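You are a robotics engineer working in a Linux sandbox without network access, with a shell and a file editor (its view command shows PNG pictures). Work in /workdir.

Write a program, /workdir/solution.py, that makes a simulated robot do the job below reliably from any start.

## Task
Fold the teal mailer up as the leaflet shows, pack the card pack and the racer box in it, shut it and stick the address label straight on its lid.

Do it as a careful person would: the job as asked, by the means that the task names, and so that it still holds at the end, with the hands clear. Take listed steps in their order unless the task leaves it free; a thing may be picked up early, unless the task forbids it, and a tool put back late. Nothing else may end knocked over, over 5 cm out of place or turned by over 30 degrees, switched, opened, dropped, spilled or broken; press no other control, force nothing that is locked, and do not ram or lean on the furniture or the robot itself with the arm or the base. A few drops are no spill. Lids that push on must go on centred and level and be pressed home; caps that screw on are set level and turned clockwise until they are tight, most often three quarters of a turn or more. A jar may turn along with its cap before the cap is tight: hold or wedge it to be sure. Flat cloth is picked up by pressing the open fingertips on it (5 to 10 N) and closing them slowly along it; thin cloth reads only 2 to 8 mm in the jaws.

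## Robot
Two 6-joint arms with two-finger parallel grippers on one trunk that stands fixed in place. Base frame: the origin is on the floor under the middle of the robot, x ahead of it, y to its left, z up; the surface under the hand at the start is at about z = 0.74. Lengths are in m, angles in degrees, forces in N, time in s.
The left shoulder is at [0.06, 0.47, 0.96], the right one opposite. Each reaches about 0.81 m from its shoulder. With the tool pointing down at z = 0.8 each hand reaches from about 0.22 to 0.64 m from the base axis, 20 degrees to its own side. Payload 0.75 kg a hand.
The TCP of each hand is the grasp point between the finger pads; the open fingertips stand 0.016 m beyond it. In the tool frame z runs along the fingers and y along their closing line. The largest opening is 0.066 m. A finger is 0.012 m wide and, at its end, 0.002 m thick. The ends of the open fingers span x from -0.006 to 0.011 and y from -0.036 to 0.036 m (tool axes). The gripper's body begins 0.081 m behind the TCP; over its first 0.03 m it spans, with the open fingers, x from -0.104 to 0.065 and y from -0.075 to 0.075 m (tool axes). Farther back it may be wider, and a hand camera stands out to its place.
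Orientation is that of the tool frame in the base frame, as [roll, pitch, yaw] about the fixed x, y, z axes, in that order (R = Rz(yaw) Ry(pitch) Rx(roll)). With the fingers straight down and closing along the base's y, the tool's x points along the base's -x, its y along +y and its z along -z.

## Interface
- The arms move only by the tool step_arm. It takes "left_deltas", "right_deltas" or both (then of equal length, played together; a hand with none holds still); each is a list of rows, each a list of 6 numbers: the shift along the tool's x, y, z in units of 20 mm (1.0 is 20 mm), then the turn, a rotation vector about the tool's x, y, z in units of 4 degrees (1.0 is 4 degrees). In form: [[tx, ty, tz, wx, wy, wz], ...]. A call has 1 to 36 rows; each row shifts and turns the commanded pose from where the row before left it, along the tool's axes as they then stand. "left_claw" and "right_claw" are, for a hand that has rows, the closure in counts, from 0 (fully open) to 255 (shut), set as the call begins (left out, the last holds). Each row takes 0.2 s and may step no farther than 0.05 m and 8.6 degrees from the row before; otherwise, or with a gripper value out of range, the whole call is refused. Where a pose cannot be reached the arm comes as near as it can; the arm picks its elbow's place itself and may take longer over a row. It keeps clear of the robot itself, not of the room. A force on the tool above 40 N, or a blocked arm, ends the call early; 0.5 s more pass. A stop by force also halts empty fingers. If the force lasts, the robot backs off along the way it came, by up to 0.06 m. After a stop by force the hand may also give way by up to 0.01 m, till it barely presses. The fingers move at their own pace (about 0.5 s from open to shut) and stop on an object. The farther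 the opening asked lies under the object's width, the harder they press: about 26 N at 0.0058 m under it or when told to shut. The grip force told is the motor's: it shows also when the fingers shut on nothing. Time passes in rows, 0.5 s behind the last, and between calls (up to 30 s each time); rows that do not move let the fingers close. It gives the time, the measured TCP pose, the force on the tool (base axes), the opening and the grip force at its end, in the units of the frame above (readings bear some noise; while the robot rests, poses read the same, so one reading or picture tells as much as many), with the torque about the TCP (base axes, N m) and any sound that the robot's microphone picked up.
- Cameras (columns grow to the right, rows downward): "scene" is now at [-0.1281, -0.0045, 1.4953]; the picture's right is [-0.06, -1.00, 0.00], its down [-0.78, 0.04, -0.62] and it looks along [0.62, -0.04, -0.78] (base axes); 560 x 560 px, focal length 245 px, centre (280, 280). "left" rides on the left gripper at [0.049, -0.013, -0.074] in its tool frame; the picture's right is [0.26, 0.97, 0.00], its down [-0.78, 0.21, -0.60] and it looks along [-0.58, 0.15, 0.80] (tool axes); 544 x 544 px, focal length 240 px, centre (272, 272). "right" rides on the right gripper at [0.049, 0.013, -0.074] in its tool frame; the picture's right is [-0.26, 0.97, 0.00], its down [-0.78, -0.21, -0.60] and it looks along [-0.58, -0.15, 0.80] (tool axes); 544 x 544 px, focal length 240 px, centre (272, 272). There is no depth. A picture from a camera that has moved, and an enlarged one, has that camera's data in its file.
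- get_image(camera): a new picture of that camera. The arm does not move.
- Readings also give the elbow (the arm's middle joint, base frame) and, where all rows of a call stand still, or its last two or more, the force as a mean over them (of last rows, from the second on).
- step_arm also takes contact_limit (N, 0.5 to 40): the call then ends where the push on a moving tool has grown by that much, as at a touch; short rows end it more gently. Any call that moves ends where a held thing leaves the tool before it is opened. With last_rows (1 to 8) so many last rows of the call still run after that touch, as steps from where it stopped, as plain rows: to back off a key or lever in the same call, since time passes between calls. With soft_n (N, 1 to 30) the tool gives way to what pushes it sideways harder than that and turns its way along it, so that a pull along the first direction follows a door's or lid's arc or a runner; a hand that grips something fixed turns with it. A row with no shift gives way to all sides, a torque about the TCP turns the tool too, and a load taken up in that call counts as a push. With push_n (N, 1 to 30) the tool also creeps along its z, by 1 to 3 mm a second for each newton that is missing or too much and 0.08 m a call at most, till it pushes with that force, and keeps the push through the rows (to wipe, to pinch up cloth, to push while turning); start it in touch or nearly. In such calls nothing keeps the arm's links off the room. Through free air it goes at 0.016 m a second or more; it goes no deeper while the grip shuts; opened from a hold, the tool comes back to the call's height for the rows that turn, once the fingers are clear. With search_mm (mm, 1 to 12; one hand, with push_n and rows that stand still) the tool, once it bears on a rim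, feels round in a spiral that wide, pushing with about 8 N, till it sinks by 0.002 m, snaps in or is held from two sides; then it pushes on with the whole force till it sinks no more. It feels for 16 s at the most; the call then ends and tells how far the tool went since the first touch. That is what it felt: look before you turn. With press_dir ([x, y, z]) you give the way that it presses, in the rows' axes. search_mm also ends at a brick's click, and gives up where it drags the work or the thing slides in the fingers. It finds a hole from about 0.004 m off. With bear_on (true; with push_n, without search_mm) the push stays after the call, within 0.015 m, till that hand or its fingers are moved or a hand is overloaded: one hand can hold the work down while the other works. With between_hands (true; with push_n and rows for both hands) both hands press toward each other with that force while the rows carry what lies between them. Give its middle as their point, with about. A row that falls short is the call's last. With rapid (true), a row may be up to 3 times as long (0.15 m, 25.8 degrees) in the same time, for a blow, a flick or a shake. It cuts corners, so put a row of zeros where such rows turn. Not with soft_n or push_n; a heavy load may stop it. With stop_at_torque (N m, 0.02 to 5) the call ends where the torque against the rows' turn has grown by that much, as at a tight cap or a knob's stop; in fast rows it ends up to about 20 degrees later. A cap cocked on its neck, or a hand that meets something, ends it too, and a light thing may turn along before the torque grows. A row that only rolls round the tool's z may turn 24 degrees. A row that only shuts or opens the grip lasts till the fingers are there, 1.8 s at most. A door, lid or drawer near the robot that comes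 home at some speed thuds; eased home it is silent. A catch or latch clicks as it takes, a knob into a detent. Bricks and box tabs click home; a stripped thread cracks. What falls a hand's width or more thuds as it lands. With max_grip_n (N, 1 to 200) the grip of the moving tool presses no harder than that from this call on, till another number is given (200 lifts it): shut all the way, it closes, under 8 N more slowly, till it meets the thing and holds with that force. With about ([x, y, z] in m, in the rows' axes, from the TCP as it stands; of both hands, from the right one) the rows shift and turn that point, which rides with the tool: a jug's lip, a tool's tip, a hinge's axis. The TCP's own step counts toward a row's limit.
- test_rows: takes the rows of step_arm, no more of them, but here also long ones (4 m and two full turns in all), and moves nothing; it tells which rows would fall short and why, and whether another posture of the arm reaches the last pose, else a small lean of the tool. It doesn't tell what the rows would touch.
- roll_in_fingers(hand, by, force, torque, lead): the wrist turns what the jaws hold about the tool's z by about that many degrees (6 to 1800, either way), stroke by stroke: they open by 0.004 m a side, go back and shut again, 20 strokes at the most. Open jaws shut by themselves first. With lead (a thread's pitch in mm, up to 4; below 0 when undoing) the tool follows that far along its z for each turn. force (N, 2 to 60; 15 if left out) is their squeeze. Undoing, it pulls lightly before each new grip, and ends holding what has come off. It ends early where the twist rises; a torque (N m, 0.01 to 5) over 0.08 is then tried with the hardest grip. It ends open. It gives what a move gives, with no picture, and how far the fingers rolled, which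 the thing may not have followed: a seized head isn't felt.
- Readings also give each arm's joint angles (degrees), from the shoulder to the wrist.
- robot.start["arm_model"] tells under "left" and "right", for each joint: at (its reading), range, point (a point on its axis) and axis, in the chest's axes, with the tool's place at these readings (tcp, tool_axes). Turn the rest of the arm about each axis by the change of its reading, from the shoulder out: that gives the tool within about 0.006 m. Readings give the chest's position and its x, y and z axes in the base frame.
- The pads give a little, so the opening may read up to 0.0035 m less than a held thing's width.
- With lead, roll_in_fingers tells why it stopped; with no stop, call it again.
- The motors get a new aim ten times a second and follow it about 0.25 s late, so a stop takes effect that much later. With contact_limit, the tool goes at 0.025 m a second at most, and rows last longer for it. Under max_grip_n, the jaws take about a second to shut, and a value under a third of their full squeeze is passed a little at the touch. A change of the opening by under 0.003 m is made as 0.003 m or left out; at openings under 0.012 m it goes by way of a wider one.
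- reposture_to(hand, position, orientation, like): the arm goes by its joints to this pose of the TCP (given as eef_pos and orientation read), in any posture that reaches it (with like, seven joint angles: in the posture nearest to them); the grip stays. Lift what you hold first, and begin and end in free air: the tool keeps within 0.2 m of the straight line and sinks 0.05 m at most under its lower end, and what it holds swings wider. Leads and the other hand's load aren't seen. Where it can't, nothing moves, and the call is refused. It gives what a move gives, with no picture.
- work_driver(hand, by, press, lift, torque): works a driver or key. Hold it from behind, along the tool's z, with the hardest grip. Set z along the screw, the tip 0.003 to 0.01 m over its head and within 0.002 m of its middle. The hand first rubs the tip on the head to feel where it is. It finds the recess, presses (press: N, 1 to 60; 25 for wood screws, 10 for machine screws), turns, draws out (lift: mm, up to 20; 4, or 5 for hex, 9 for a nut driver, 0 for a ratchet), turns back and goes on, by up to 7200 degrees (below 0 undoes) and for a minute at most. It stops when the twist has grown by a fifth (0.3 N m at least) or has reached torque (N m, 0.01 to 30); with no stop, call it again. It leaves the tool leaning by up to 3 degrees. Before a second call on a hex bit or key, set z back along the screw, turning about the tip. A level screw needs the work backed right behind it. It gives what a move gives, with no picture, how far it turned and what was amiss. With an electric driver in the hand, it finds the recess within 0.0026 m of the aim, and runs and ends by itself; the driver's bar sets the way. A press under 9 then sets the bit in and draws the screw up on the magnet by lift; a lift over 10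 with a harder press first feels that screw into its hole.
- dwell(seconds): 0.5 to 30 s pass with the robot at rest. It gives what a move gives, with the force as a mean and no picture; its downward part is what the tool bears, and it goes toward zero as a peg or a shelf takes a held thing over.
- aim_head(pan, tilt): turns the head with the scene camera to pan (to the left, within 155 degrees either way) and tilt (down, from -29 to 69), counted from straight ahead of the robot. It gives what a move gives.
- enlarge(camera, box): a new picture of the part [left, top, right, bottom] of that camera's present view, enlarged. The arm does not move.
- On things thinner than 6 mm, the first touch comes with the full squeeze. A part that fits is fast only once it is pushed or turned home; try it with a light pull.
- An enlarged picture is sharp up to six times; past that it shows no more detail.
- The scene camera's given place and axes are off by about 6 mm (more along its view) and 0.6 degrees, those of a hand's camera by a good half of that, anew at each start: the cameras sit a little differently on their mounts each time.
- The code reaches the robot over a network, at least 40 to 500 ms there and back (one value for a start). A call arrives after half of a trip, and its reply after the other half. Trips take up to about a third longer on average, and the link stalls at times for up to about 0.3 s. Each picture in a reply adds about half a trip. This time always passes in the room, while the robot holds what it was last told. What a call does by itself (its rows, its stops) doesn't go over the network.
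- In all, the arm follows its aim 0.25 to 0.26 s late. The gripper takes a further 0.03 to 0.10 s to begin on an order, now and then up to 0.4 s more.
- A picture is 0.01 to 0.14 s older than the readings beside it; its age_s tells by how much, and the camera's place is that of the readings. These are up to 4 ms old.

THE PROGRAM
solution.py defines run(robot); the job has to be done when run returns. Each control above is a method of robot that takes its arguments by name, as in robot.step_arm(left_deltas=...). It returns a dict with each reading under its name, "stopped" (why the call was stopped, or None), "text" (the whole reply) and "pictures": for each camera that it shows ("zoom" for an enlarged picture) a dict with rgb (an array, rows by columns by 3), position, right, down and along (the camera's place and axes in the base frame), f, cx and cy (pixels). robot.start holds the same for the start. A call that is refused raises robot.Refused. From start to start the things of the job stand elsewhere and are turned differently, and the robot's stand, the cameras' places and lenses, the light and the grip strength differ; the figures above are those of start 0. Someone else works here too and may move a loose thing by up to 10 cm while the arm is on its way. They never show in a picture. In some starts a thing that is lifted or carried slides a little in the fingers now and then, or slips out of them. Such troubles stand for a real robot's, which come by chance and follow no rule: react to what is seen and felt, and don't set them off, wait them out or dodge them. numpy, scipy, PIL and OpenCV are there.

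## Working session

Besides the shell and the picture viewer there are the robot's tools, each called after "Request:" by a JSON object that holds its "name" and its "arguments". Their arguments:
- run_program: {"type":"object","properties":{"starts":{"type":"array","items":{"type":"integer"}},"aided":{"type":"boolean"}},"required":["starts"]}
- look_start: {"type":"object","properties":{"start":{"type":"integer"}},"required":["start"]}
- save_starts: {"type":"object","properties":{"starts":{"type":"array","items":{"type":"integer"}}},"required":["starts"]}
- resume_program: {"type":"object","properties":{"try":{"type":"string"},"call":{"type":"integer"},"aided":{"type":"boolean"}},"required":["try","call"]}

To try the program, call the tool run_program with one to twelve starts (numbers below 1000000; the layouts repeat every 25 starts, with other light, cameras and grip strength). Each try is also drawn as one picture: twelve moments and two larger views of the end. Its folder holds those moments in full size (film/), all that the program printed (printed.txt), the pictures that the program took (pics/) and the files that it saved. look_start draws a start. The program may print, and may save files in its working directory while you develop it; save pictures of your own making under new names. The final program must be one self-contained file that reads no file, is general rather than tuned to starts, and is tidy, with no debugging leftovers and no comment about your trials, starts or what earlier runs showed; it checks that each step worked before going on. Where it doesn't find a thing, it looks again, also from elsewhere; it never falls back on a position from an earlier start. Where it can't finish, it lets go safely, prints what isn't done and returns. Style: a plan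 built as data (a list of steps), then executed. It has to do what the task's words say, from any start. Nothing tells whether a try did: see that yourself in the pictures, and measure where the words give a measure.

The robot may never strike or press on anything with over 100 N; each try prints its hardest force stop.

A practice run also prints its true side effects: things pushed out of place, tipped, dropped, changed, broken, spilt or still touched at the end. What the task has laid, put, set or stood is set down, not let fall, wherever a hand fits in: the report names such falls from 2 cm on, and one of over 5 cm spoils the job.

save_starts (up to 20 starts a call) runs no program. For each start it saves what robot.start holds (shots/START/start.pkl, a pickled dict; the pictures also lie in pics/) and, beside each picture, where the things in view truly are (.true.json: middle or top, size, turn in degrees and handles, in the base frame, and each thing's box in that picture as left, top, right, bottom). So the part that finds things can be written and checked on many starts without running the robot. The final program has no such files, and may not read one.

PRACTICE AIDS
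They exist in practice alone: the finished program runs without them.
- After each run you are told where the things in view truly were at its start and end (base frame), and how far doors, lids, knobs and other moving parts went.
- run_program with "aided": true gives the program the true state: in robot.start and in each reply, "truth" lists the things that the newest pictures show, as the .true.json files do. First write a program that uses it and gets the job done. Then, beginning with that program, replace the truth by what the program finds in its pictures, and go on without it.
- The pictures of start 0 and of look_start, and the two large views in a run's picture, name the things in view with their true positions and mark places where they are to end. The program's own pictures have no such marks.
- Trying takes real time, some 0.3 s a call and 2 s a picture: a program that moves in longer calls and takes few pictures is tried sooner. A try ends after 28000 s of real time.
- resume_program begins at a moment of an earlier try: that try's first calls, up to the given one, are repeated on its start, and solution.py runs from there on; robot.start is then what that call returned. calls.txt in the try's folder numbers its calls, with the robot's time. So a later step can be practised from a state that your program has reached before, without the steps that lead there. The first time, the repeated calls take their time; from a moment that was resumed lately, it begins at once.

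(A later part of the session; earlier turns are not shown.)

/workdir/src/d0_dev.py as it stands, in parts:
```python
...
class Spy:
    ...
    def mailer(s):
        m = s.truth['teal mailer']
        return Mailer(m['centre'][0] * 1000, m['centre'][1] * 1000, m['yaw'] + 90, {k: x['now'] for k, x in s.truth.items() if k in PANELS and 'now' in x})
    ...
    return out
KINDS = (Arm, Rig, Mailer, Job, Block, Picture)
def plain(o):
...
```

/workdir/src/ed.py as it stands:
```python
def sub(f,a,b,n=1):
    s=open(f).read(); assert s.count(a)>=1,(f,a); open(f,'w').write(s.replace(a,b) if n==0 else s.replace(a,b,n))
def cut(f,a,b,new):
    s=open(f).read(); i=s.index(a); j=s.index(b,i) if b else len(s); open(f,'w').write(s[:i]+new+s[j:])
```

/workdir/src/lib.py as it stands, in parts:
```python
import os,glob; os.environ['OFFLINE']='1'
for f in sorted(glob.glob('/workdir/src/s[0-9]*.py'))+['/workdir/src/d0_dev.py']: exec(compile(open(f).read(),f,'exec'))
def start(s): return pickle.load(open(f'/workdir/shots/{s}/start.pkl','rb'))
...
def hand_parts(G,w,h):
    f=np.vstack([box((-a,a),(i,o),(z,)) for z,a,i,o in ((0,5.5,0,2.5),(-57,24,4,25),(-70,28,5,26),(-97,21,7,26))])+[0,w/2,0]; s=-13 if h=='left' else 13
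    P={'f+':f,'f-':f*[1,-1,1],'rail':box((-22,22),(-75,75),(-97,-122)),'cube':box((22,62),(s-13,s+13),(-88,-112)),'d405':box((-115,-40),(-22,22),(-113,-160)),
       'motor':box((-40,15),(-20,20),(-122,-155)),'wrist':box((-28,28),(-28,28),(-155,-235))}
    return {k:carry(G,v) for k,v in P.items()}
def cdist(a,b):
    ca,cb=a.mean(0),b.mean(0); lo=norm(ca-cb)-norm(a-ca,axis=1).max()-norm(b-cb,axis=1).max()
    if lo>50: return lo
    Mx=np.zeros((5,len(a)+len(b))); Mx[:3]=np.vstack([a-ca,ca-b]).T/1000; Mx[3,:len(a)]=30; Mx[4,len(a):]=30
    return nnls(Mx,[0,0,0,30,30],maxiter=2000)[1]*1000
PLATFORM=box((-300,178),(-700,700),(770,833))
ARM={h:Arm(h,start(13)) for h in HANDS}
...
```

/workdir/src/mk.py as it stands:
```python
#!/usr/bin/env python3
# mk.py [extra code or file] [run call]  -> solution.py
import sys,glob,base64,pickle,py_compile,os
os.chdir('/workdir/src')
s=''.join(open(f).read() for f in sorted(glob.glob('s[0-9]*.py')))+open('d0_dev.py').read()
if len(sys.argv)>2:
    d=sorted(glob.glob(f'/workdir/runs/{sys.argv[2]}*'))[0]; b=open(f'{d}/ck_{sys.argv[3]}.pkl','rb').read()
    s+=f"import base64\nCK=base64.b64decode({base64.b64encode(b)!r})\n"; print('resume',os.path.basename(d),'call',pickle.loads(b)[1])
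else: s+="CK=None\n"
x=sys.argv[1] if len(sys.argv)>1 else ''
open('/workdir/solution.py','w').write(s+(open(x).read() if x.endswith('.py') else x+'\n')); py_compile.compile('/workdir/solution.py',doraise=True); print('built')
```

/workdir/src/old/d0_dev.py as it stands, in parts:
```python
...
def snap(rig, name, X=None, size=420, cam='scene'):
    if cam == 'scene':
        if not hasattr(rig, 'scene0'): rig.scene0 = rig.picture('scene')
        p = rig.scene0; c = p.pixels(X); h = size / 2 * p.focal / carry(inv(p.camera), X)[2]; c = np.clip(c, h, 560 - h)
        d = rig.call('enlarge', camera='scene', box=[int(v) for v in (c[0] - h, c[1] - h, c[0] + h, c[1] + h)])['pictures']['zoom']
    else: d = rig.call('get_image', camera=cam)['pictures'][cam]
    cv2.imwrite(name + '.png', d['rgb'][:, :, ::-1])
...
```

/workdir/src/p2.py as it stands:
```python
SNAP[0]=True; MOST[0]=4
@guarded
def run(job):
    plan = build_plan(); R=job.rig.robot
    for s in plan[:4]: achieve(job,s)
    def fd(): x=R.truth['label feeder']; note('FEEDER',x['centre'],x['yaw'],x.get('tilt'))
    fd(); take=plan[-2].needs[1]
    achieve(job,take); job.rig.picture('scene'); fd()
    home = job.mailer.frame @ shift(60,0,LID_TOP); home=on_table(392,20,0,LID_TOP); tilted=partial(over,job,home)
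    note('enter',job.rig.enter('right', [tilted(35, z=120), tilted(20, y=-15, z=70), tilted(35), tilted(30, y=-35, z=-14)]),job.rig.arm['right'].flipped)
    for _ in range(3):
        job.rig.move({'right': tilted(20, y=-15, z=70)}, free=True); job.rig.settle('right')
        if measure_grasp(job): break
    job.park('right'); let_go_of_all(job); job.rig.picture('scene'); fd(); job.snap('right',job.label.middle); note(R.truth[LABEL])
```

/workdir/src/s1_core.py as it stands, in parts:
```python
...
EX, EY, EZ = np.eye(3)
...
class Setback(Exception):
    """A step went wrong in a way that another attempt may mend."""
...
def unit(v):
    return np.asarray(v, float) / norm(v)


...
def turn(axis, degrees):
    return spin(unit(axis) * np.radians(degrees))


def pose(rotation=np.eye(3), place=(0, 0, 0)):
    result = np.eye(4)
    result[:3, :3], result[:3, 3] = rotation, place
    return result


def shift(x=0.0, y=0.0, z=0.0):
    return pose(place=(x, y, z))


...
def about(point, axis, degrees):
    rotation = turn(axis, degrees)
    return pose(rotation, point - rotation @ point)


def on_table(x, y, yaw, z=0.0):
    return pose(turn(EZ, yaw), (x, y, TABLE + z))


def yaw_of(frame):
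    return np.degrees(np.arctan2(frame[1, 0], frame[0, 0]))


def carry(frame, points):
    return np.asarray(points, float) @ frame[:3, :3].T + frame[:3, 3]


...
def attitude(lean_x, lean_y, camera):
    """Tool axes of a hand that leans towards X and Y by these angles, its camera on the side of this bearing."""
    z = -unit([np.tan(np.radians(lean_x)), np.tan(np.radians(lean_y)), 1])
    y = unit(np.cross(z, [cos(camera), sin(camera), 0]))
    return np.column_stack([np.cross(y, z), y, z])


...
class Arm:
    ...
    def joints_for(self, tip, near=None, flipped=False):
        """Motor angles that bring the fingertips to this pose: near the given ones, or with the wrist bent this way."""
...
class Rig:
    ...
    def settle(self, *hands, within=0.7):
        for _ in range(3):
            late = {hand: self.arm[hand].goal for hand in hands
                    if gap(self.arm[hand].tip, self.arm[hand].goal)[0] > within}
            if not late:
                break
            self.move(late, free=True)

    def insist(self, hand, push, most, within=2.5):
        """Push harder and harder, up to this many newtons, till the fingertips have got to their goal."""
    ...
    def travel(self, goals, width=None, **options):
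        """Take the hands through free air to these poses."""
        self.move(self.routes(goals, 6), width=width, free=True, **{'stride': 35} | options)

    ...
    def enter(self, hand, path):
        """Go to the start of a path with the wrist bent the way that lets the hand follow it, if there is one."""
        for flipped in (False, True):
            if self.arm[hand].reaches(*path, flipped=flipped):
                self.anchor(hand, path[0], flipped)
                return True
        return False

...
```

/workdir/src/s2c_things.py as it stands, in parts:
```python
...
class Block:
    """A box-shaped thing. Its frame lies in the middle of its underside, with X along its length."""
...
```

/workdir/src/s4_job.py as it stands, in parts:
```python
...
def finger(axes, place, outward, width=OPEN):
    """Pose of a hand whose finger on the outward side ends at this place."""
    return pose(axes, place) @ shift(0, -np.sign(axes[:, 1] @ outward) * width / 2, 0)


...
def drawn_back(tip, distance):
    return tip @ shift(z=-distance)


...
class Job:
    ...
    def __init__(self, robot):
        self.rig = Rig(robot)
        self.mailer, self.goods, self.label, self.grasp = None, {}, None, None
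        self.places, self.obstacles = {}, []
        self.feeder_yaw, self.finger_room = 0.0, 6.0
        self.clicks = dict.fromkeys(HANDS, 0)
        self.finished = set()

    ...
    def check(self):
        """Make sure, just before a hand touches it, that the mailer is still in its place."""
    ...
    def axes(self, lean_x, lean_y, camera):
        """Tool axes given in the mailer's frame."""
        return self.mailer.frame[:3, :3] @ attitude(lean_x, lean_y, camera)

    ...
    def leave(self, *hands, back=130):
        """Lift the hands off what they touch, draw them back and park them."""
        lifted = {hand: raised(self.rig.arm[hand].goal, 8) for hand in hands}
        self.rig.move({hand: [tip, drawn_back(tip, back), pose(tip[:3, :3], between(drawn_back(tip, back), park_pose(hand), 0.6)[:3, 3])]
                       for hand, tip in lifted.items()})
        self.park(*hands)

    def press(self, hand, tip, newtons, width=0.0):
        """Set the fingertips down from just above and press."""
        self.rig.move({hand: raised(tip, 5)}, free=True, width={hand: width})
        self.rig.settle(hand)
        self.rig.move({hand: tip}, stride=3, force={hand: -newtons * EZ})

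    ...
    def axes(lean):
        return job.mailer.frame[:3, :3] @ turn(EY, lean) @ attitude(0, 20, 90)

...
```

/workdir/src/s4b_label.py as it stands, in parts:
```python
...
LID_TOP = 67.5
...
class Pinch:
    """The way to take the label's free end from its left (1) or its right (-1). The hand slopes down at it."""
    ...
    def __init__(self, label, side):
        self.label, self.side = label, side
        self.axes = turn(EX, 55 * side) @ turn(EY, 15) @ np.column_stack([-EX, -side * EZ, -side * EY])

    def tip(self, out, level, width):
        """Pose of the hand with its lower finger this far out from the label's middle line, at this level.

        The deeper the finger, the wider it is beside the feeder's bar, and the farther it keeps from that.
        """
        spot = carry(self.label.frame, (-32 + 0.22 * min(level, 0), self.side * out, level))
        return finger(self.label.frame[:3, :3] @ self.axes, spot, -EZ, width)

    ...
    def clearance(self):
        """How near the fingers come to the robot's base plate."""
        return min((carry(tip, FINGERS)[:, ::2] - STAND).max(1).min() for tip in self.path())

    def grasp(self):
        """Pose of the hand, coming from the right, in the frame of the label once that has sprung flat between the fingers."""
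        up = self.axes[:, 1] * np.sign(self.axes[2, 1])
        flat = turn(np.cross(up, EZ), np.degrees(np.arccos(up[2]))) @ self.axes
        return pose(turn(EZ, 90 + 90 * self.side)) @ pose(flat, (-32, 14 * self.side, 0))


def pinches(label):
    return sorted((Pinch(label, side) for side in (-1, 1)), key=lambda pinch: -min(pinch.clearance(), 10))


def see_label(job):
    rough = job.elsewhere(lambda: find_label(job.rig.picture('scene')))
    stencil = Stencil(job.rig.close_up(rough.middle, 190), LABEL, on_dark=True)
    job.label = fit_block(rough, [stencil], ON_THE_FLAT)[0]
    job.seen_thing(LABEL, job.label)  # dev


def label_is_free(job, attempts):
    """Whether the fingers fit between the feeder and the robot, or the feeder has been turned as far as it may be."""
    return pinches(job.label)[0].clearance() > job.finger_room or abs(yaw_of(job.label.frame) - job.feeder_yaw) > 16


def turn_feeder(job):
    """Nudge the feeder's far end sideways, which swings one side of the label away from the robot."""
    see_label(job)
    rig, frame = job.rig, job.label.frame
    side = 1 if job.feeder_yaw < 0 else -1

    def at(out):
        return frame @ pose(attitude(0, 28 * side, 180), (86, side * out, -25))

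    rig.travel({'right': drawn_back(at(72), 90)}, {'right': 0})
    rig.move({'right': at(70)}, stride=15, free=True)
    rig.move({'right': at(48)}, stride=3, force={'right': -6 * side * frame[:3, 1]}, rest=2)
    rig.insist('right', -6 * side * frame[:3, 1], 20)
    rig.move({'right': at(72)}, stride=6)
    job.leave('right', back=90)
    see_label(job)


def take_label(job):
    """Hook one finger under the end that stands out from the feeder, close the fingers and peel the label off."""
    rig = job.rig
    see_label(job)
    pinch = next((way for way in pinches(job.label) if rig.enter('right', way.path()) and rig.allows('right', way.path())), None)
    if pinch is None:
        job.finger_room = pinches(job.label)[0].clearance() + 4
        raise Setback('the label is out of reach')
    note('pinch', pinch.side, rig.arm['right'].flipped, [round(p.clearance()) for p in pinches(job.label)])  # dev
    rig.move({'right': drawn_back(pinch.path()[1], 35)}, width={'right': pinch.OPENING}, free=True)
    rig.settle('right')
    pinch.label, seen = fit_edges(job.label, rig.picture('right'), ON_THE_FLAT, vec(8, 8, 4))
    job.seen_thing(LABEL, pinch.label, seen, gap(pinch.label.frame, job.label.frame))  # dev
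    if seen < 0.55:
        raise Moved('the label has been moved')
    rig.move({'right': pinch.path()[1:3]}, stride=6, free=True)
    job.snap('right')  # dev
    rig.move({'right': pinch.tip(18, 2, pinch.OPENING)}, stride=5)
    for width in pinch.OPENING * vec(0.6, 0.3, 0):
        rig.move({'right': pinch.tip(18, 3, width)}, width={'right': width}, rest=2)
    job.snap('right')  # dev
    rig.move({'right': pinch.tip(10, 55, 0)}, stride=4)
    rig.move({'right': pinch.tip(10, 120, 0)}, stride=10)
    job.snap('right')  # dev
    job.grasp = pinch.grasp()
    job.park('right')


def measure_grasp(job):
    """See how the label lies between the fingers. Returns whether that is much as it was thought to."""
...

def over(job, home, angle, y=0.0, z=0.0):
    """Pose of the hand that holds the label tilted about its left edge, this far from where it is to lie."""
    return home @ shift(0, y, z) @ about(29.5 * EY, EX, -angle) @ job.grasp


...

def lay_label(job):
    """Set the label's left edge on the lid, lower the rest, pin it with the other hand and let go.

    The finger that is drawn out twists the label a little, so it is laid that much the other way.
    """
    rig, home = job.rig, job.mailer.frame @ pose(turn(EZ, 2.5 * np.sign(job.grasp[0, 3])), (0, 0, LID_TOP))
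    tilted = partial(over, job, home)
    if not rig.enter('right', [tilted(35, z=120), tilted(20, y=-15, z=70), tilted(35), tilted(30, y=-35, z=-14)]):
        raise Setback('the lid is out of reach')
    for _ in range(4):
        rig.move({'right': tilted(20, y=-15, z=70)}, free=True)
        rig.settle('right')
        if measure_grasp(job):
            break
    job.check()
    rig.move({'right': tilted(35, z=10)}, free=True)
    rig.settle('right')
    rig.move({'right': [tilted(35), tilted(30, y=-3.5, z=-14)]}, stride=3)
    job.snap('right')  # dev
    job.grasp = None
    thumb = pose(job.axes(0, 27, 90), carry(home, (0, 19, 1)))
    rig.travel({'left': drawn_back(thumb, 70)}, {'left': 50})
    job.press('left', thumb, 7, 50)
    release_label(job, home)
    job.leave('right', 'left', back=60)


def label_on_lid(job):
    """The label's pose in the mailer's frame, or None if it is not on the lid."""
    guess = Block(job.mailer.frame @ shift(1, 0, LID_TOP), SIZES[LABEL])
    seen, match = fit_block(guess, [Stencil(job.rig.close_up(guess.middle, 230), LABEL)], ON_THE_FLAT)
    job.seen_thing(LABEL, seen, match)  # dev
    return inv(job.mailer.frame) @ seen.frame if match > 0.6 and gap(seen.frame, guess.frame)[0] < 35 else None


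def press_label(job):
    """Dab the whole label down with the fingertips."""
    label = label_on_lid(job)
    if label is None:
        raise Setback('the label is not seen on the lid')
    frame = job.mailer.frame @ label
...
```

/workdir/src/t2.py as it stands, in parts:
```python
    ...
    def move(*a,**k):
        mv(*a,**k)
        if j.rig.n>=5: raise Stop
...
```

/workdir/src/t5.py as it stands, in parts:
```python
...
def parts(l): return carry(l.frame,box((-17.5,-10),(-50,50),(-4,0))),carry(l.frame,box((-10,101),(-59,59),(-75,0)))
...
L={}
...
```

```bash
cd /workdir/src; PYTHONPATH=. python3 - <<'E'
from ed import *
sub('s4b_label.py',"np.column_stack([-EX, -side * EZ, -side * EY])","np.column_stack([side * EX, EZ, -side * EY])")
cut('s4b_label.py','def label_is_free','def take_label','''def label_is_free(job, attempts):
    """Whether the fingers fit between the feeder and the robot, or the feeder has been turned as far as it may be."""
    turned = abs(yaw_of(job.label.frame) - job.feeder_yaw)
    return pinches(job.label)[0].clearance() > job.finger_room or turned > 14 or attempts > 2


def turn_feeder(job):
    """Nudge the feeder's far end aslant, which swings one side of the label away from the robot."""
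    see_label(job)
    rig, frame = job.rig, job.label.frame
    side = 1 if job.feeder_yaw < -10 else -1
    push = 7 * frame[:3, :3] @ unit((0.6, -side, 0))

    def at(x, out):
        return frame @ pose(attitude(0, 28 * side, 180), (x, side * out, -25))

    rig.travel({'right': drawn_back(at(78, 72), 90)}, {'right': 0})
    rig.move({'right': at(78, 70)}, stride=15, free=True)
    rig.move({'right': [at(78, 60), at(93, 45)]}, stride=3, force={'right': push}, rest=2)
    rig.insist('right', push, 20)
    rig.move({'right': at(88, 66)}, stride=6)
    job.leave('right', back=90)
    see_label(job)


''')
cut('s4b_label.py','def over(','def label_on_lid','''def lay_label(job):
    """Set the label's left edge on the lid, lower the rest, pin it with the other hand and let go.

    The finger that is drawn out twists the label a little, so it is laid that much the other way.
    """
    rig, home = job.rig, job.mailer.frame @ pose(turn(EZ, 2.5 * job.pinch.side), (0, 0, LID_TOP))

    def tilted(angle, y=0.0, z=0.0):
        return home @ shift(0, y, z) @ about(29.5 * EY, EX, -angle) @ job.grasp

    if not rig.enter('right', [tilted(35, z=120), tilted(20, y=-15, z=70), tilted(35), tilted(30, y=-35, z=-14)]):
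        raise Setback('the lid is out of reach')
    for _ in range(4):
        rig.move({'right': tilted(20, y=-15, z=70)}, free=True)
        rig.settle('right')
        if measure_grasp(job):
            break
    job.check()
    rig.move({'right': tilted(35, z=10)}, free=True)
    rig.settle('right')
    low = tilted(30, y=-3.5, z=-14)
    rig.move({'right': [tilted(35), low]}, stride=3)
    job.snap('right')  # dev
    job.grasp = None
    thumb = pose(job.axes(0, 27, 90), carry(home, (0, 19, 1)))
    rig.travel({'left': drawn_back(thumb, 70)}, {'left': 50})
    job.press('left', thumb, 7, 50)
    opened = finger(low[:3, :3], low[:3, 3], -EZ, 14)
    rig.move({'right': opened}, width={'right': 14}, rest=3)
    rig.move({'right': shift(*-30 * home[:3, 1]) @ opened}, stride=4)
    job.leave('right', 'left', back=60)


def return_label(job):
    """Leave a label that cannot be used on top of its feeder."""
    job.grasp, pinch = None, Pinch(Block(job.label.frame @ shift(40), job.label.size), job.pinch.side)
    if job.rig.enter('right', [pinch.tip(10, 120, 0), pinch.tip(18, 5, 0)]):
        job.rig.move({'right': [pinch.tip(-10, 50, 0), pinch.tip(18, 5, 0)]}, stride=8)
        job.rig.move({'right': [pinch.tip(18, 5, 20), pinch.tip(50, 5, 20)]}, width={'right': 20}, stride=4)


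''')
sub('s4b_label.py',"    job.grasp = pinch.grasp()\n","    job.pinch, job.grasp = pinch, pinch.grasp()\n")
sub('s4_job.py',"self.mailer, self.goods, self.label, self.grasp = None, {}, None, None","self.mailer, self.goods = None, {}\n        self.label, self.pinch, self.grasp = None, None, None")
sub('d0_dev.py',"KINDS = (Arm, Rig, Mailer, Job, Block, Picture)","KINDS = (Arm, Rig, Mailer, Job, Block, Picture, Pinch)")
sub('p2.py',"tilted=partial(over,job,home)","tilted=lambda angle,y=0,z=0: home @ shift(0, y, z) @ about(29.5 * EY, EX, -angle) @ job.grasp")
E
cat > t4.py <<'E'
from t5 import *
a=ARM['right']
for side in (-1,1):
    p=Pinch(lab,side); print(np.linalg.det(p.axes), p.axes.round(2).T, [round(min(cdist(v,b) for v in hand_parts(p.tip(o,l,45),45,'right').values() for b in parts(lab)),1) for o,l in ((38,-16),(30,-16),(21,-16),(19.5,-7),(18,2))])
    home=on_table(392,20,0,LID_TOP); tilted=lambda angle,y=0,z=0: home @ shift(0, y, z) @ about(29.5 * EY, EX, -angle) @ p.grasp()
    path=[tilted(35, z=120), tilted(20, y=-15, z=70), tilted(35), tilted(30, y=-35, z=-14)]; q=None
    for t in path: q=a.joints_for(t,q); print('  ',np.degrees(q).round(),t[:3,3].round(),t[:3,2].round(2))
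for s in (3,5,12,20):
    p=Pinch(L[s],1)
    for f in (False,True):
        try:
            q=None; print(s,f,[np.degrees(q:=a.joints_for(t,q,f)).round() for t in p.path()],min(cdist(v,PLATFORM) for t in p.path() for k,v in hand_parts(t,45,'right').items() if k[0]!='f'))
        except Setback as e: print(s,f,e)
E
python3 t4.py | sed 's/array//g'
```

```text
1.0000000000000002 [[-0.97  0.21  0.15]
 [ 0.26  0.79  0.55]
 [ 0.    0.57 -0.82]] [7.5, 5.5, 5.5, 7.0, 9.0]
   [ 48.  19. 101.  72.  27.  -5.] [360.  14. 952.] [ 0.14  0.81 -0.57]
   [ 44.  27. 114. 122.  43. -58.] [360.  -6. 892.] [ 0.14  0.93 -0.34]
   [ 48.  33. 105. 108.  27. -45.] [360.  14. 832.] [ 0.14  0.81 -0.57]
   [ 44.  34. 113. 121.  38. -62.] [360. -23. 815.] [ 0.14  0.86 -0.5 ]
1.0000000000000002 [[ 0.97  0.21 -0.15]
 [ 0.26 -0.79  0.55]
 [ 0.   -0.57 -0.82]] [7.5, 5.5, 5.5, 7.0, 9.0]
   [38. 35. 74. 61. 56.  4.] [424.  14. 952.] [-0.14  0.81 -0.57]
   [ 34.  40.  88.  89.  58. -30.] [424.  -6. 892.] [-0.14  0.93 -0.34]
   [ 38.  46.  79.  71.  50. -14.] [424.  14. 832.] [-0.14  0.81 -0.57]
   [ 33.  46.  87.  82.  53. -29.] [424. -23. 815.] [-0.14  0.86 -0.5 ]
3 False [([  58.,   15.,  105.,  -13.,   93., -124.]), ([  53.,   18.,  125.,  -16.,   70., -122.]), ([  52.,   16.,  128.,  -17.,   68., -122.]), ([  53.,    0.,  119.,  -15.,   92., -129.])] 44.04165281867461
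3 True [([ 58.,  15., 105., 167., -93.,  56.]), ([ 53.,  18., 125., 164., -70.,  58.]), ([ 52.,  16., 128., 163., -68.,  58.]), ([ 53.,   0., 119., 165., -92.,  51.])] 44.04165281867461
5 False [([  53.,   10.,  112.,   -8.,   92., -117.]), ([  50.,   14.,  132.,  -10.,   68., -115.]), ([  49.,   12.,  135.,  -11.,   67., -115.]), ([  50.,   -5.,  126.,  -10.,   93., -120.])] 34.68228378793
5 True [([ 53.,  10., 112., 172., -92.,  63.]), ([ 50.,  14., 132., 170., -68.,  65.]), ([ 49.,  12., 135., 169., -67.,  65.]), ([ 50.,  -5., 126., 170., -93.,  60.])] 34.68228378793
12 False [([  50.,    7.,  116.,  -10.,   91., -119.]), ([  46.,   12.,  136.,  -13.,   66., -117.]), ([  45.,   10.,  139.,  -14.,   65., -118.]), ([  46.,   -9.,  130.,  -12.,   92., -123.])] 37.193892185629196
12 True [([ 50.,   7., 116., 170., -91.,  61.]), ([ 46.,  12., 136., 167., -66.,  63.]), ([ 45.,  10., 139., 166., -65.,  62.]), ([ 46.,  -9., 130., 168., -92.,  57.])] 37.193892185629196
20 False [([  51.,   25.,   88.,   -3.,  101., -110.]), ([  50.,   25.,  111.,   -4.,   78., -109.]), ([  49.,   23.,  115.,   -4.,   76., -109.]), ([  50.,   10.,  107.,   -4.,   98., -111.])] 73.77838350421372
20 True the right hand cannot reach [ 283. -221.  910.]
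```

```bash
cd /workdir/src; python3 mk.py p2.py
```

```text
built
```

Request:
{"name": "run_program", "arguments": {"starts": [33,8,5,20], "aided": true}}

```text
start 33: the program ran to its end; ended at 279 s after 140 calls; force stops 0; side effects: none; picture: runs/088_start33/film.png
truly, at the start (base frame, m): teal mailer middle [0.303, 0.025, 0.742], turned -74.0 degrees; card pack middle [0.294, 0.286, 0.759], turned -24.0 degrees; teal mailer inside top [0.306, 0.026, 0.743], turned -74.0 degrees; racer box middle [0.354, 0.401, 0.76], turned -31.0 degrees; address label middle [0.227, -0.453, 0.815], turned -92.0 degrees; teal mailer right front ear middle [0.249, -0.11, 0.742], turned to -0.0 degrees (shut 90.0, open 0.0); teal mailer right outer wall middle [0.337, -0.097, 0.742], turned to -0.0 degrees (shut 90.0, open 0.0); teal mailer right wall top middle [0.346, -0.131, 0.742], turned to -0.0 degrees (shut 90.0, open 0.0); teal mailer front wall middle [0.217, 0.001, 0.742], turned to -0.0 degrees (shut 90.0, open 0.0); teal mailer right inner wall middle [0.356, -0.165, 0.742], turned to -0.0 degrees (shut 90.0, open 0.0); teal mailer right back ear middle [0.418, -0.062, 0.741], turned to 0.0 degrees (shut 90.0, open 0.0); teal mailer left back ear middle [0.356, 0.159, 0.741], turned to 0.0 degrees (shut 90.0, open 0.0); order board middle [0.326, 0.348, 0.745], turned -27.0 degrees; teal mailer left inner wall middle [0.249, 0.214, 0.742], turned to -0.0 degrees (shut 90.0, open 0.0); teal mailer left wall top middle [0.259, 0.18, 0.742], turned to -0.0 degrees (shut 90.0, open 0.0); teal mailer back wall middle [0.388, 0.049, 0.741], turned to 0.0 degrees (shut 90.0, open 0.0)
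truly, at the end (base frame, m): teal mailer middle [0.303, 0.025, 0.742], turned -74.0 degrees; card pack middle [0.294, 0.286, 0.759], turned -24.0 degrees; teal mailer inside top [0.306, 0.026, 0.743], turned -74.0 degrees; racer box middle [0.354, 0.401, 0.76], turned -31.0 degrees; address label middle [0.269, -0.433, 0.815], turned -77.0 degrees; order board middle [0.326, 0.348, 0.745], turned -27.0 degrees; label feeder middle [0.27, -0.423, 0.777], turned -74.0 degrees; teal mailer right inner wall middle [0.356, -0.165, 0.742], turned to -0.0 degrees (shut 90.0, open 0.0); teal mailer left back ear middle [0.356, 0.159, 0.741], turned to 0.0 degrees (shut 90.0, open 0.0); teal mailer left lid wing middle [0.444, 0.174, 0.741], turned to 0.0 degrees (shut 90.0, open 0.0); teal mailer left inner wall middle [0.249, 0.214, 0.742], turned to -0.0 degrees (shut 90.0, open 0.0); teal mailer right wall top middle [0.346, -0.131, 0.742], turned to -0.0 degrees (shut 90.0, open 0.0); teal mailer left wall top middle [0.259, 0.18, 0.742], turned to -0.0 degrees (shut 90.0, open 0.0); teal mailer left outer wall middle [0.268, 0.146, 0.742], turned to 0.0 degrees (shut 90.0, open 0.0); teal mailer right outer wall middle [0.337, -0.097, 0.742], turned to -0.0 degrees (shut 90.0, open 0.0); teal mailer right front ear middle [0.249, -0.11, 0.742], turned to -0.0 degrees (shut 90.0, open 0.0)
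truly, parts that move: teal mailer right front ear turns from 90 (shut) to 0 (open) degrees: -0 at the start, -0 to -0 on the way, -0 at the end; teal mailer right outer wall turns from 90 (shut) to 0 (open) degrees: -0 at the start, -0 to -0 on the way, -0 at the end; teal mailer right wall top turns from 90 (shut) to 0 (open) degrees: -0 at the start, -0 to -0 on the way, -0 at the end; teal mailer front wall turns from 90 (shut) to 0 (open) degrees: -0 at the start, -0 to -0 on the way, -0 at the end; teal mailer right inner wall turns from 90 (shut) to 0 (open) degrees: -0 at the start, -0 to -0 on the way, -0 at the end; teal mailer right back ear turns from 90 (shut) to 0 (open) degrees: 0 at the start, 0 to 0 on the way, 0 at the end; teal mailer left back ear turns from 90 (shut) to 0 (open) degrees: 0 at the start, 0 to 0 on the way, 0 at the end; teal mailer left inner wall turns from 90 (shut) to 0 (open) degrees: -0 at the start, -0 to -0 on the way, -0 at the end

start 8: the program ran to its end; ended at 241 s after 140 calls; force stops 0; side effects: none; picture: runs/088_start8/film.png
truly, at the start (base frame, m): teal mailer middle [0.303, 0.025, 0.742], turned -74.0 degrees; card pack middle [0.294, 0.286, 0.759], turned -24.0 degrees; teal mailer inside top [0.306, 0.026, 0.743], turned -74.0 degrees; racer box middle [0.354, 0.401, 0.76], turned -31.0 degrees; address label middle [0.227, -0.453, 0.815], turned -92.0 degrees; teal mailer left back ear middle [0.356, 0.159, 0.741], turned to 0.0 degrees (shut 90.0, open 0.0); teal mailer left lid wing middle [0.444, 0.174, 0.741], turned to 0.0 degrees (shut 90.0, open 0.0); teal mailer left wall top middle [0.259, 0.18, 0.742], turned to -0.0 degrees (shut 90.0, open 0.0); teal mailer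 left outer wall middle [0.268, 0.146, 0.742], turned to 0.0 degrees (shut 90.0, open 0.0); teal mailer left inner wall middle [0.249, 0.214, 0.742], turned to -0.0 degrees (shut 90.0, open 0.0); teal mailer right outer wall middle [0.337, -0.097, 0.742], turned to -0.0 degrees (shut 90.0, open 0.0); order board middle [0.326, 0.348, 0.745], turned -27.0 degrees; teal mailer right wall top middle [0.346, -0.131, 0.742], turned to -0.0 degrees (shut 90.0, open 0.0); teal mailer right back ear middle [0.418, -0.062, 0.741], turned to 0.0 degrees (shut 90.0, open 0.0); teal mailer back wall middle [0.388, 0.049, 0.741], turned to 0.0 degrees (shut 90.0, open 0.0); teal mailer lid middle [0.472, 0.072, 0.741], turned to -0.0 degrees (shut 90.0, open 0.0)
truly, at the end (base frame, m): teal mailer middle [0.303, 0.025, 0.742], turned -74.0 degrees; card pack middle [0.294, 0.286, 0.759], turned -24.0 degrees; teal mailer inside top [0.306, 0.026, 0.743], turned -74.0 degrees; racer box middle [0.354, 0.401, 0.76], turned -31.0 degrees; address label middle [0.273, -0.437, 0.815], turned -76.0 degrees; order board middle [0.326, 0.348, 0.745], turned -27.0 degrees; label feeder middle [0.271, -0.427, 0.777], turned -73.0 degrees; teal mailer right inner wall middle [0.356, -0.165, 0.742], turned to -0.0 degrees (shut 90.0, open 0.0); teal mailer left back ear middle [0.356, 0.159, 0.741], turned to 0.0 degrees (shut 90.0, open 0.0); teal mailer left lid wing middle [0.444, 0.174, 0.741], turned to 0.0 degrees (shut 90.0, open 0.0); teal mailer left inner wall middle [0.249, 0.214, 0.742], turned to -0.0 degrees (shut 90.0, open 0.0); teal mailer right wall top middle [0.346, -0.131, 0.742], turned to -0.0 degrees (shut 90.0, open 0.0); teal mailer left wall top middle [0.259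, 0.18, 0.742], turned to -0.0 degrees (shut 90.0, open 0.0); teal mailer left outer wall middle [0.268, 0.146, 0.742], turned to 0.0 degrees (shut 90.0, open 0.0); teal mailer right outer wall middle [0.337, -0.097, 0.742], turned to -0.0 degrees (shut 90.0, open 0.0); teal mailer right front ear middle [0.249, -0.11, 0.742], turned to -0.0 degrees (shut 90.0, open 0.0)
truly, parts that move: teal mailer left back ear turns from 90 (shut) to 0 (open) degrees: 0 at the start, 0 to 0 on the way, 0 at the end; teal mailer left lid wing turns from 90 (shut) to 0 (open) degrees: 0 at the start, 0 to 0 on the way, 0 at the end; teal mailer left wall top turns from 90 (shut) to 0 (open) degrees: -0 at the start, -0 to -0 on the way, -0 at the end; teal mailer left outer wall turns from 90 (shut) to 0 (open) degrees: 0 at the start, 0 to 0 on the way, 0 at the end; teal mailer left inner wall turns from 90 (shut) to 0 (open) degrees: -0 at the start, -0 to -0 on the way, -0 at the end; teal mailer right outer wall turns from 90 (shut) to 0 (open) degrees: -0 at the start, -0 to -0 on the way, -0 at the end; teal mailer right wall top turns from 90 (shut) to 0 (open) degrees: -0 at the start, -0 to -0 on the way, -0 at the end; teal mailer right back ear turns from 90 (shut) to 0 (open) degrees: 0 at the start, 0 to 0 on the way, 0 at the end

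start 5: the program ran to its end; ended at 187 s after 102 calls; force stops 0; side effects: none; picture: runs/088_start5/film.png
truly, at the start (base frame, m): teal mailer middle [0.348, -0.025, 0.741], turned -57.0 degrees; card pack middle [0.404, 0.353, 0.758], turned 23.0 degrees; teal mailer inside top [0.352, -0.023, 0.743], turned -57.0 degrees; racer box middle [0.36, 0.475, 0.76], turned 16.0 degrees; address label middle [0.227, -0.384, 0.815], turned -113.0 degrees; label feeder middle [0.265, -0.4, 0.777], turned -113.0 degrees; teal mailer left back ear middle [0.359, 0.119, 0.741], turned to 0.0 degrees (shut 90.0, open 0.0); teal mailer left wall top middle [0.26, 0.11, 0.741], turned to 0.0 degrees (shut 90.0, open 0.0); teal mailer left inner wall middle [0.24, 0.14, 0.741], turned to 0.0 degrees (shut 90.0, open 0.0); teal mailer left outer wall middle [0.279, 0.081, 0.741], turned to -0.0 degrees (shut 90.0, open 0.0); teal mailer left lid wing middle [0.438, 0.161, 0.741], turned to 0.0 degrees (shut 90.0, open 0.0); red t-shirt middle [0.653, -0.541, 0.772], its own corners (two of the hem, then the upper outer ends) [[0.574, -0.545, 0.741], [0.646, -0.537, 0.741], [0.702, -0.639, 0.741], [0.598, -0.464, 0.741]], the middle of its top edge [0.737, -0.564, 0.745], 20% lying open; teal mailer left front ear middle [0.212, 0.023, 0.741], turned to -0.0 degrees (shut 90.0, open 0.0); teal mailer back wall middle [0.423, 0.024, 0.741], turned to -0.0 degrees (shut 90.0, open 0.0); teal mailer lid middle [0.496, 0.072, 0.741], turned to -0.0 degrees (shut 90.0, open 0.0); teal mailer right inner wall middle [0.457, -0.19, 0.741], turned to 0.0 degrees (shut 90.0, open 0.0)
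truly, at the end (base frame, m): teal mailer middle [0.348, -0.025, 0.741], turned -57.0 degrees; card pack middle [0.404, 0.353, 0.758], turned 23.0 degrees; teal mailer inside top [0.352, -0.023, 0.743], turned -57.0 degrees; racer box middle [0.36, 0.475, 0.76], turned 16.0 degrees; address label middle [0.265, -0.392, 0.815], turned -109.0 degrees; label feeder middle [0.265, -0.399, 0.777], turned -114.0 degrees; order board middle [0.38, 0.419, 0.744], turned 20.0 degrees; teal mailer right front ear middle [0.338, -0.169, 0.741], turned to -0.0 degrees (shut 90.0, open 0.0); teal mailer right inner wall middle [0.457, -0.19, 0.741], turned to 0.0 degrees (shut 90.0, open 0.0); teal mailer right wall top middle [0.437, -0.16, 0.741], turned to 0.0 degrees (shut 90.0, open 0.0); teal mailer left lid wing middle [0.438, 0.161, 0.741], turned to 0.0 degrees (shut 90.0, open 0.0); teal mailer right outer wall middle [0.418, -0.13, 0.741], turned to -0.0 degrees (shut 90.0, open 0.0); teal mailer left back ear middle [0.359, 0.119, 0.741], turned to 0.0 degrees (shut 90.0, open 0.0); teal mailer left inner wall middle [0.24, 0.14, 0.741], turned to 0.0 degrees (shut 90.0, open 0.0); teal mailer left wall top middle [0.26, 0.11, 0.741], turned to 0.0 degrees (shut 90.0, open 0.0); teal mailer left outer wall middle [0.279, 0.081, 0.741], turned to -0.0 degrees (shut 90.0, open 0.0)
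truly, parts that move: teal mailer left back ear turns from 90 (shut) to 0 (open) degrees: 0 at the start, 0 to 0 on the way, 0 at the end; teal mailer left wall top turns from 90 (shut) to 0 (open) degrees: 0 at the start, 0 to 0 on the way, 0 at the end; teal mailer left inner wall turns from 90 (shut) to 0 (open) degrees: 0 at the start, 0 to 0 on the way, 0 at the end; teal mailer left outer wall turns from 90 (shut) to 0 (open) degrees: -0 at the start, -0 to -0 on the way, -0 at the end; teal mailer left lid wing turns from 90 (shut) to 0 (open) degrees: 0 at the start, 0 to 0 on the way, 0 at the end; teal mailer left front ear turns from 90 (shut) to 0 (open) degrees: -0 at the start, -0 to -0 on the way, -0 at the end; teal mailer back wall turns from 90 (shut) to 0 (open) degrees: -0 at the start, -0 to -0 on the way, -0 at the end; teal mailer lid turns from 90 (shut) to 0 (open) degrees: -0 at the start, -0 to -0 on the way, -0 at the end

start 20: the program ran to its end; ended at 208 s after 111 calls; force stops 0; side effects: none; picture: runs/088_start20/film.png
truly, at the start (base frame, m): teal mailer middle [0.28, 0.095, 0.741], turned -105.0 degrees; card pack middle [0.282, 0.557, 0.758], turned -173.0 degrees; teal mailer inside top [0.284, 0.093, 0.743], turned -105.0 degrees; racer box middle [0.292, 0.427, 0.76], turned -180.0 degrees; address label middle [0.258, -0.311, 0.815], turned -124.0 degrees; teal mailer right outer wall middle [0.247, -0.027, 0.741], turned to -0.0 degrees (shut 90.0, open 0.0); teal mailer right back ear middle [0.334, -0.04, 0.741], turned to 0.0 degrees (shut 90.0, open 0.0); teal mailer back wall middle [0.366, 0.071, 0.741], turned to -0.0 degrees (shut 90.0, open 0.0); teal mailer right wall top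 middle [0.237, -0.062, 0.741], turned to 0.0 degrees (shut 90.0, open 0.0); teal mailer right front ear middle [0.165, 0.007, 0.741], turned to -0.0 degrees (shut 90.0, open 0.0); teal mailer front wall middle [0.195, 0.118, 0.741], turned to 0.0 degrees (shut 90.0, open 0.0); teal mailer right inner wall middle [0.228, -0.096, 0.741], turned to 0.0 degrees (shut 90.0, open 0.0); teal mailer right lid wing middle [0.422, -0.055, 0.741], turned to 0.0 degrees (shut 90.0, open 0.0); teal mailer lid middle [0.45, 0.048, 0.741], turned to -0.0 degrees (shut 90.0, open 0.0); teal mailer left back ear middle [0.395, 0.182, 0.741], turned to 0.0 degrees (shut 90.0, open 0.0); teal mailer left outer wall middle [0.314, 0.216, 0.741], turned to -0.0 degrees (shut 90.0, open 0.0)
truly, at the end (base frame, m): teal mailer middle [0.28, 0.095, 0.741], turned -105.0 degrees; card pack middle [0.282, 0.557, 0.758], turned -173.0 degrees; teal mailer inside top [0.284, 0.093, 0.743], turned -105.0 degrees; racer box middle [0.292, 0.427, 0.76], turned -180.0 degrees; address label middle [0.258, -0.311, 0.815], turned -124.0 degrees; label feeder middle [0.293, -0.334, 0.777], turned -124.0 degrees; teal mailer left inner wall middle [0.332, 0.285, 0.741], turned to 0.0 degrees (shut 90.0, open 0.0); teal mailer left wall top middle [0.323, 0.251, 0.741], turned to 0.0 degrees (shut 90.0, open 0.0); teal mailer left outer wall middle [0.314, 0.216, 0.741], turned to -0.0 degrees (shut 90.0, open 0.0); teal mailer left back ear middle [0.395, 0.182, 0.741], turned to 0.0 degrees (shut 90.0, open 0.0); teal mailer left front ear middle [0.226, 0.229, 0.741], turned to -0.0 degrees (shut 90.0, open 0.0); teal mailer left lid wing middle [0.478, 0.15, 0.741], turned to 0.0 degrees (shut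 90.0, open 0.0); order board middle [0.287, 0.487, 0.744], turned -176.0 degrees; teal mailer back wall middle [0.366, 0.071, 0.741], turned to -0.0 degrees (shut 90.0, open 0.0); teal mailer right lid wing middle [0.422, -0.055, 0.741], turned to 0.0 degrees (shut 90.0, open 0.0); teal mailer right inner wall middle [0.228, -0.096, 0.741], turned to 0.0 degrees (shut 90.0, open 0.0)
truly, parts that move: teal mailer right outer wall turns from 90 (shut) to 0 (open) degrees: -0 at the start, -0 to -0 on the way, -0 at the end; teal mailer right back ear turns from 90 (shut) to 0 (open) degrees: 0 at the start, 0 to 0 on the way, 0 at the end; teal mailer back wall turns from 90 (shut) to 0 (open) degrees: -0 at the start, -0 to -0 on the way, -0 at the end; teal mailer right wall top turns from 90 (shut) to 0 (open) degrees: 0 at the start, 0 to 0 on the way, 0 at the end; teal mailer right front ear turns from 90 (shut) to 0 (open) degrees: -0 at the start, -0 to -0 on the way, -0 at the end; teal mailer front wall turns from 90 (shut) to 0 (open) degrees: 0 at the start, 0 to 0 on the way, 0 at the end; teal mailer right inner wall turns from 90 (shut) to 0 (open) degrees: 0 at the start, 0 to 0 on the way, 0 at the end; teal mailer right lid wing turns from 90 (shut) to 0 (open) degrees: 0 at the start, 0 to 0 on the way, 0 at the end
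take the label off its feeder: the label has been moved
take the label off its feeder: the label has been moved
take the label off its feeder: the label has been moved
take the label off its feeder: the label has been moved
```

```bash
cd /workdir/src; for s in 33 8 5 20; do echo "### $s"; awk '/FEEDER/{on=1} on' ../runs/088_start$s/log.txt | grep -vE "quality|every row|insist" | cut -c1-140 | sed -E 's/\.([] ])/\1/g; s/ +/ /g; s/\[ /[/g; s/ \]/]/g' | tail -24; done | cut -c1-130
```

```text
### 33
FEEDER [0.268, -0.454, 0.777] -92.0 0
== 62 t133 r127 make room for the fingers at the feeder #0.0
 thing 64 addre [234 -456 815] 0 err [6.9 -1 0] 1.4
 thing 75 addre [233 -451 815] 4 err [4 -0.3 0] 0.4
== 75 t162 r155 make room for the fingers at the feeder #1.0
 thing 77 addre [233 -451 815] 4 err [3.9 -0.3 0] 0.4
 thing 89 addre [234 -442 815] 11 err [3.6 -1.2 0] 0.4
== 89 t188 r187 make room for the fingers at the feeder #2.0
 thing 91 addre [234 -442 815] 10 err [3.6 -1.1 0] 0.3
 thing 101 addre [235 -436 815] 15 err [4.4 -0.7 0] 0.1
== 101 t210 r215 take the label off its feeder #0.0
 thing 103 addre [235 -436 815] 15 err [4.4 -0.7 0] -0.0
pinch -1 False [10, -12]
 thing 108 addre [234 -435 815] 16 err [3.8 0.4 0] 1.1 0.76 [1.22 1.1]
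 snap 110 [0.23, -0.433, 0.815] -75.0 0 [207 -447 811] [5 -4 -4]
 snap 115 [0.23, -0.429, 0.827] -75.0 0 [208 -454 821] [-4 9 20]
 snap 118 [0.228, -0.441, 0.913] -51.0 60 [206 -453 934] [0 0 -5]
FEEDER [0.27, -0.422, 0.777] -75.0 0
enter True False
 thing 126 addre [389 6 887] 3 err [-3.5 1.8 5.3] -3.5 0.88 [-4.37 -0.87 0.01] [-5.92 4.35 5.02]
 thing 131 addre [394 7 889] 0 err [-3.3 1.1 3.9] -0.5 0.88 [0.73 -0.16 -0.01] [-5.68 0.27 -0.09]
FEEDER [0.27, -0.423, 0.777] -74.0 0
{'name': 'address label', 'centre': [0.269, -0.433, 0.815], 'size': [0.059, 0.083, 0.0], 'yaw': -77.0, 'tilt': 0, 'foot_top_z': [0
### 8
FEEDER [0.268, -0.454, 0.777] -92.0 0
== 62 t118 r120 make room for the fingers at the feeder #0.0
 thing 64 addre [221 -456 815] -1 err [-1.6 -0.3 0] 1.6
 thing 76 addre [223 -450 815] 4 err [-1.6 -0.3 0] 0.2
== 76 t143 r148 make room for the fingers at the feeder #1.0
 thing 78 addre [223 -450 815] 3 err [-1.5 -0.3 0] 0.1
 thing 89 addre [224 -445 815] 9 err [-2.2 -0 0] -0.2
== 89 t164 r174 make room for the fingers at the feeder #2.0
 thing 91 addre [224 -445 815] 9 err [-2.2 -0.1 0] -0.2
 thing 103 addre [225 -438 815] 15 err [-2.4 0.4 0] 0.4
== 103 t186 r204 take the label off its feeder #0.0
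 thing 105 addre [225 -438 815] 15 err [-2.5 0.3 0] 0.5
pinch -1 False [2, -18]
 thing 111 addre [224 -436 815] 14 err [-3.8 2.4 0] -0.4 0.57 [2.47 0.82]
 snap 113 [0.232, -0.436, 0.815] -75.0 0 [194 -447 811] [5 -4 -5]
 snap 118 [0.232, -0.432, 0.827] -75.0 0 [195 -456 821] [-4 9 15]
 snap 121 [0.23, -0.44, 0.914] -59.0 54 [194 -453 934] [2 -2 -5]
FEEDER [0.272, -0.425, 0.777] -75.0 0
enter True False
 thing 128 addre [390 6 888] 3 err [-2.5 -0.2 3.8] -2.2 0.85 [-1.33 -0.67 0] [2.11 5.12 4.9]
 thing 131 addre [393 7 888] 0 err [-1.7 0.3 2.5] -0.3 0.86 [0.81 0.21 -0] [1.77 0.15 0.14]
FEEDER [0.271, -0.427, 0.777] -73.0 0
{'name': 'address label', 'centre': [0.273, -0.437, 0.815], 'size': [0.059, 0.083, 0.0], 'yaw': -76.0, 'tilt': 0, 'foot_top_z': [0
### 5
FEEDER [0.265, -0.4, 0.777] -113.0 0
== 62 t114 r112 take the label off its feeder #0.0
 thing 64 addre [225 -386 815] -24 err [-2.9 1 0] -0.4
pinch 1 False [12, -21]
 thing 69 addre [225 -385 815] -24 err [-2.6 1.3 0] -0.8 0.92 [0.4 0.41]
 snap 71 [0.227, -0.384, 0.815] -113.0 0 [200 -370 810] [4 6 -5]
 snap 76 [0.228, -0.388, 0.827] -113.0 0 [201 -363 820] [-6 -11 15]
 snap 79 [0.226, -0.377, 0.916] -129.0 54 [199 -364 934] [1 1 -6]
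FEEDER [0.265, -0.4, 0.777] -113.0 0
enter True False
 thing 88 addre [391 5 886] -1 err [-2.3 -0.6 2.5] 2.0 0.91 [-0.59 -1.96 0] [3.97 -4.93 -2.93]
 thing 92 addre [392 7 888] 0 err [-2.5 -0.4 1.8] 0.9 0.91 [-0.31 0.11 -0] [3.61 -0.03 -0.25]
FEEDER [0.265, -0.399, 0.777] -114.0 0
{'name': 'address label', 'centre': [0.265, -0.392, 0.815], 'size': [0.059, 0.083, 0.0], 'yaw': -109.0, 'tilt': 0, 'foot_top_z': [
### 20
 thing 77 addre [254 -313 815] -34 err [-1.5 -1 0] 0.6
pinch 1 False [40, -9]
 thing 83 addre [253 -315 815] -33 err [-3.2 -3.1 0] 1.3 0.49 [2.76 0.62]
SETBACK the label has been moved
== 87 t167 r161 take the label off its feeder #0.5
 thing 89 addre [254 -313 815] -34 err [-1.5 -0.9 0] 0.6
pinch 1 False [40, -9]
 thing 96 addre [253 -315 815] -34 err [-2.9 -2.7 0] 0.7 0.49 [2.25 0.08]
SETBACK the label has been moved
== 100 t189 r181 take the label off its feeder #0.75
 thing 102 addre [254 -313 815] -34 err [-1.4 -1 0] 0.6
pinch 1 False [40, -9]
 thing 107 addre [251 -310 815] -34 err [-4.3 1.9 0] 0.9 0.51 [4.11 0.32]
SETBACK the label has been moved
Traceback (most recent call last):
 File "solution.py", line 2297, in run
 try: f(restore(CK, robot) if CK else Job(Spy(robot)))
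 File "solution.py", line 2341, in run
 achieve(job,take); job.rig.picture('scene'); fd()
 File "solution.py", line 2204, in achieve
 job.begin(step, attempts) # dev
 File "solution.py", line 2312, in _begin
 if COUNT[step.name] > (MOST[0] if 'slide' not in step.name else 12): raise Stuck('dev limit')
<run_path>.Stuck: dev limit
```

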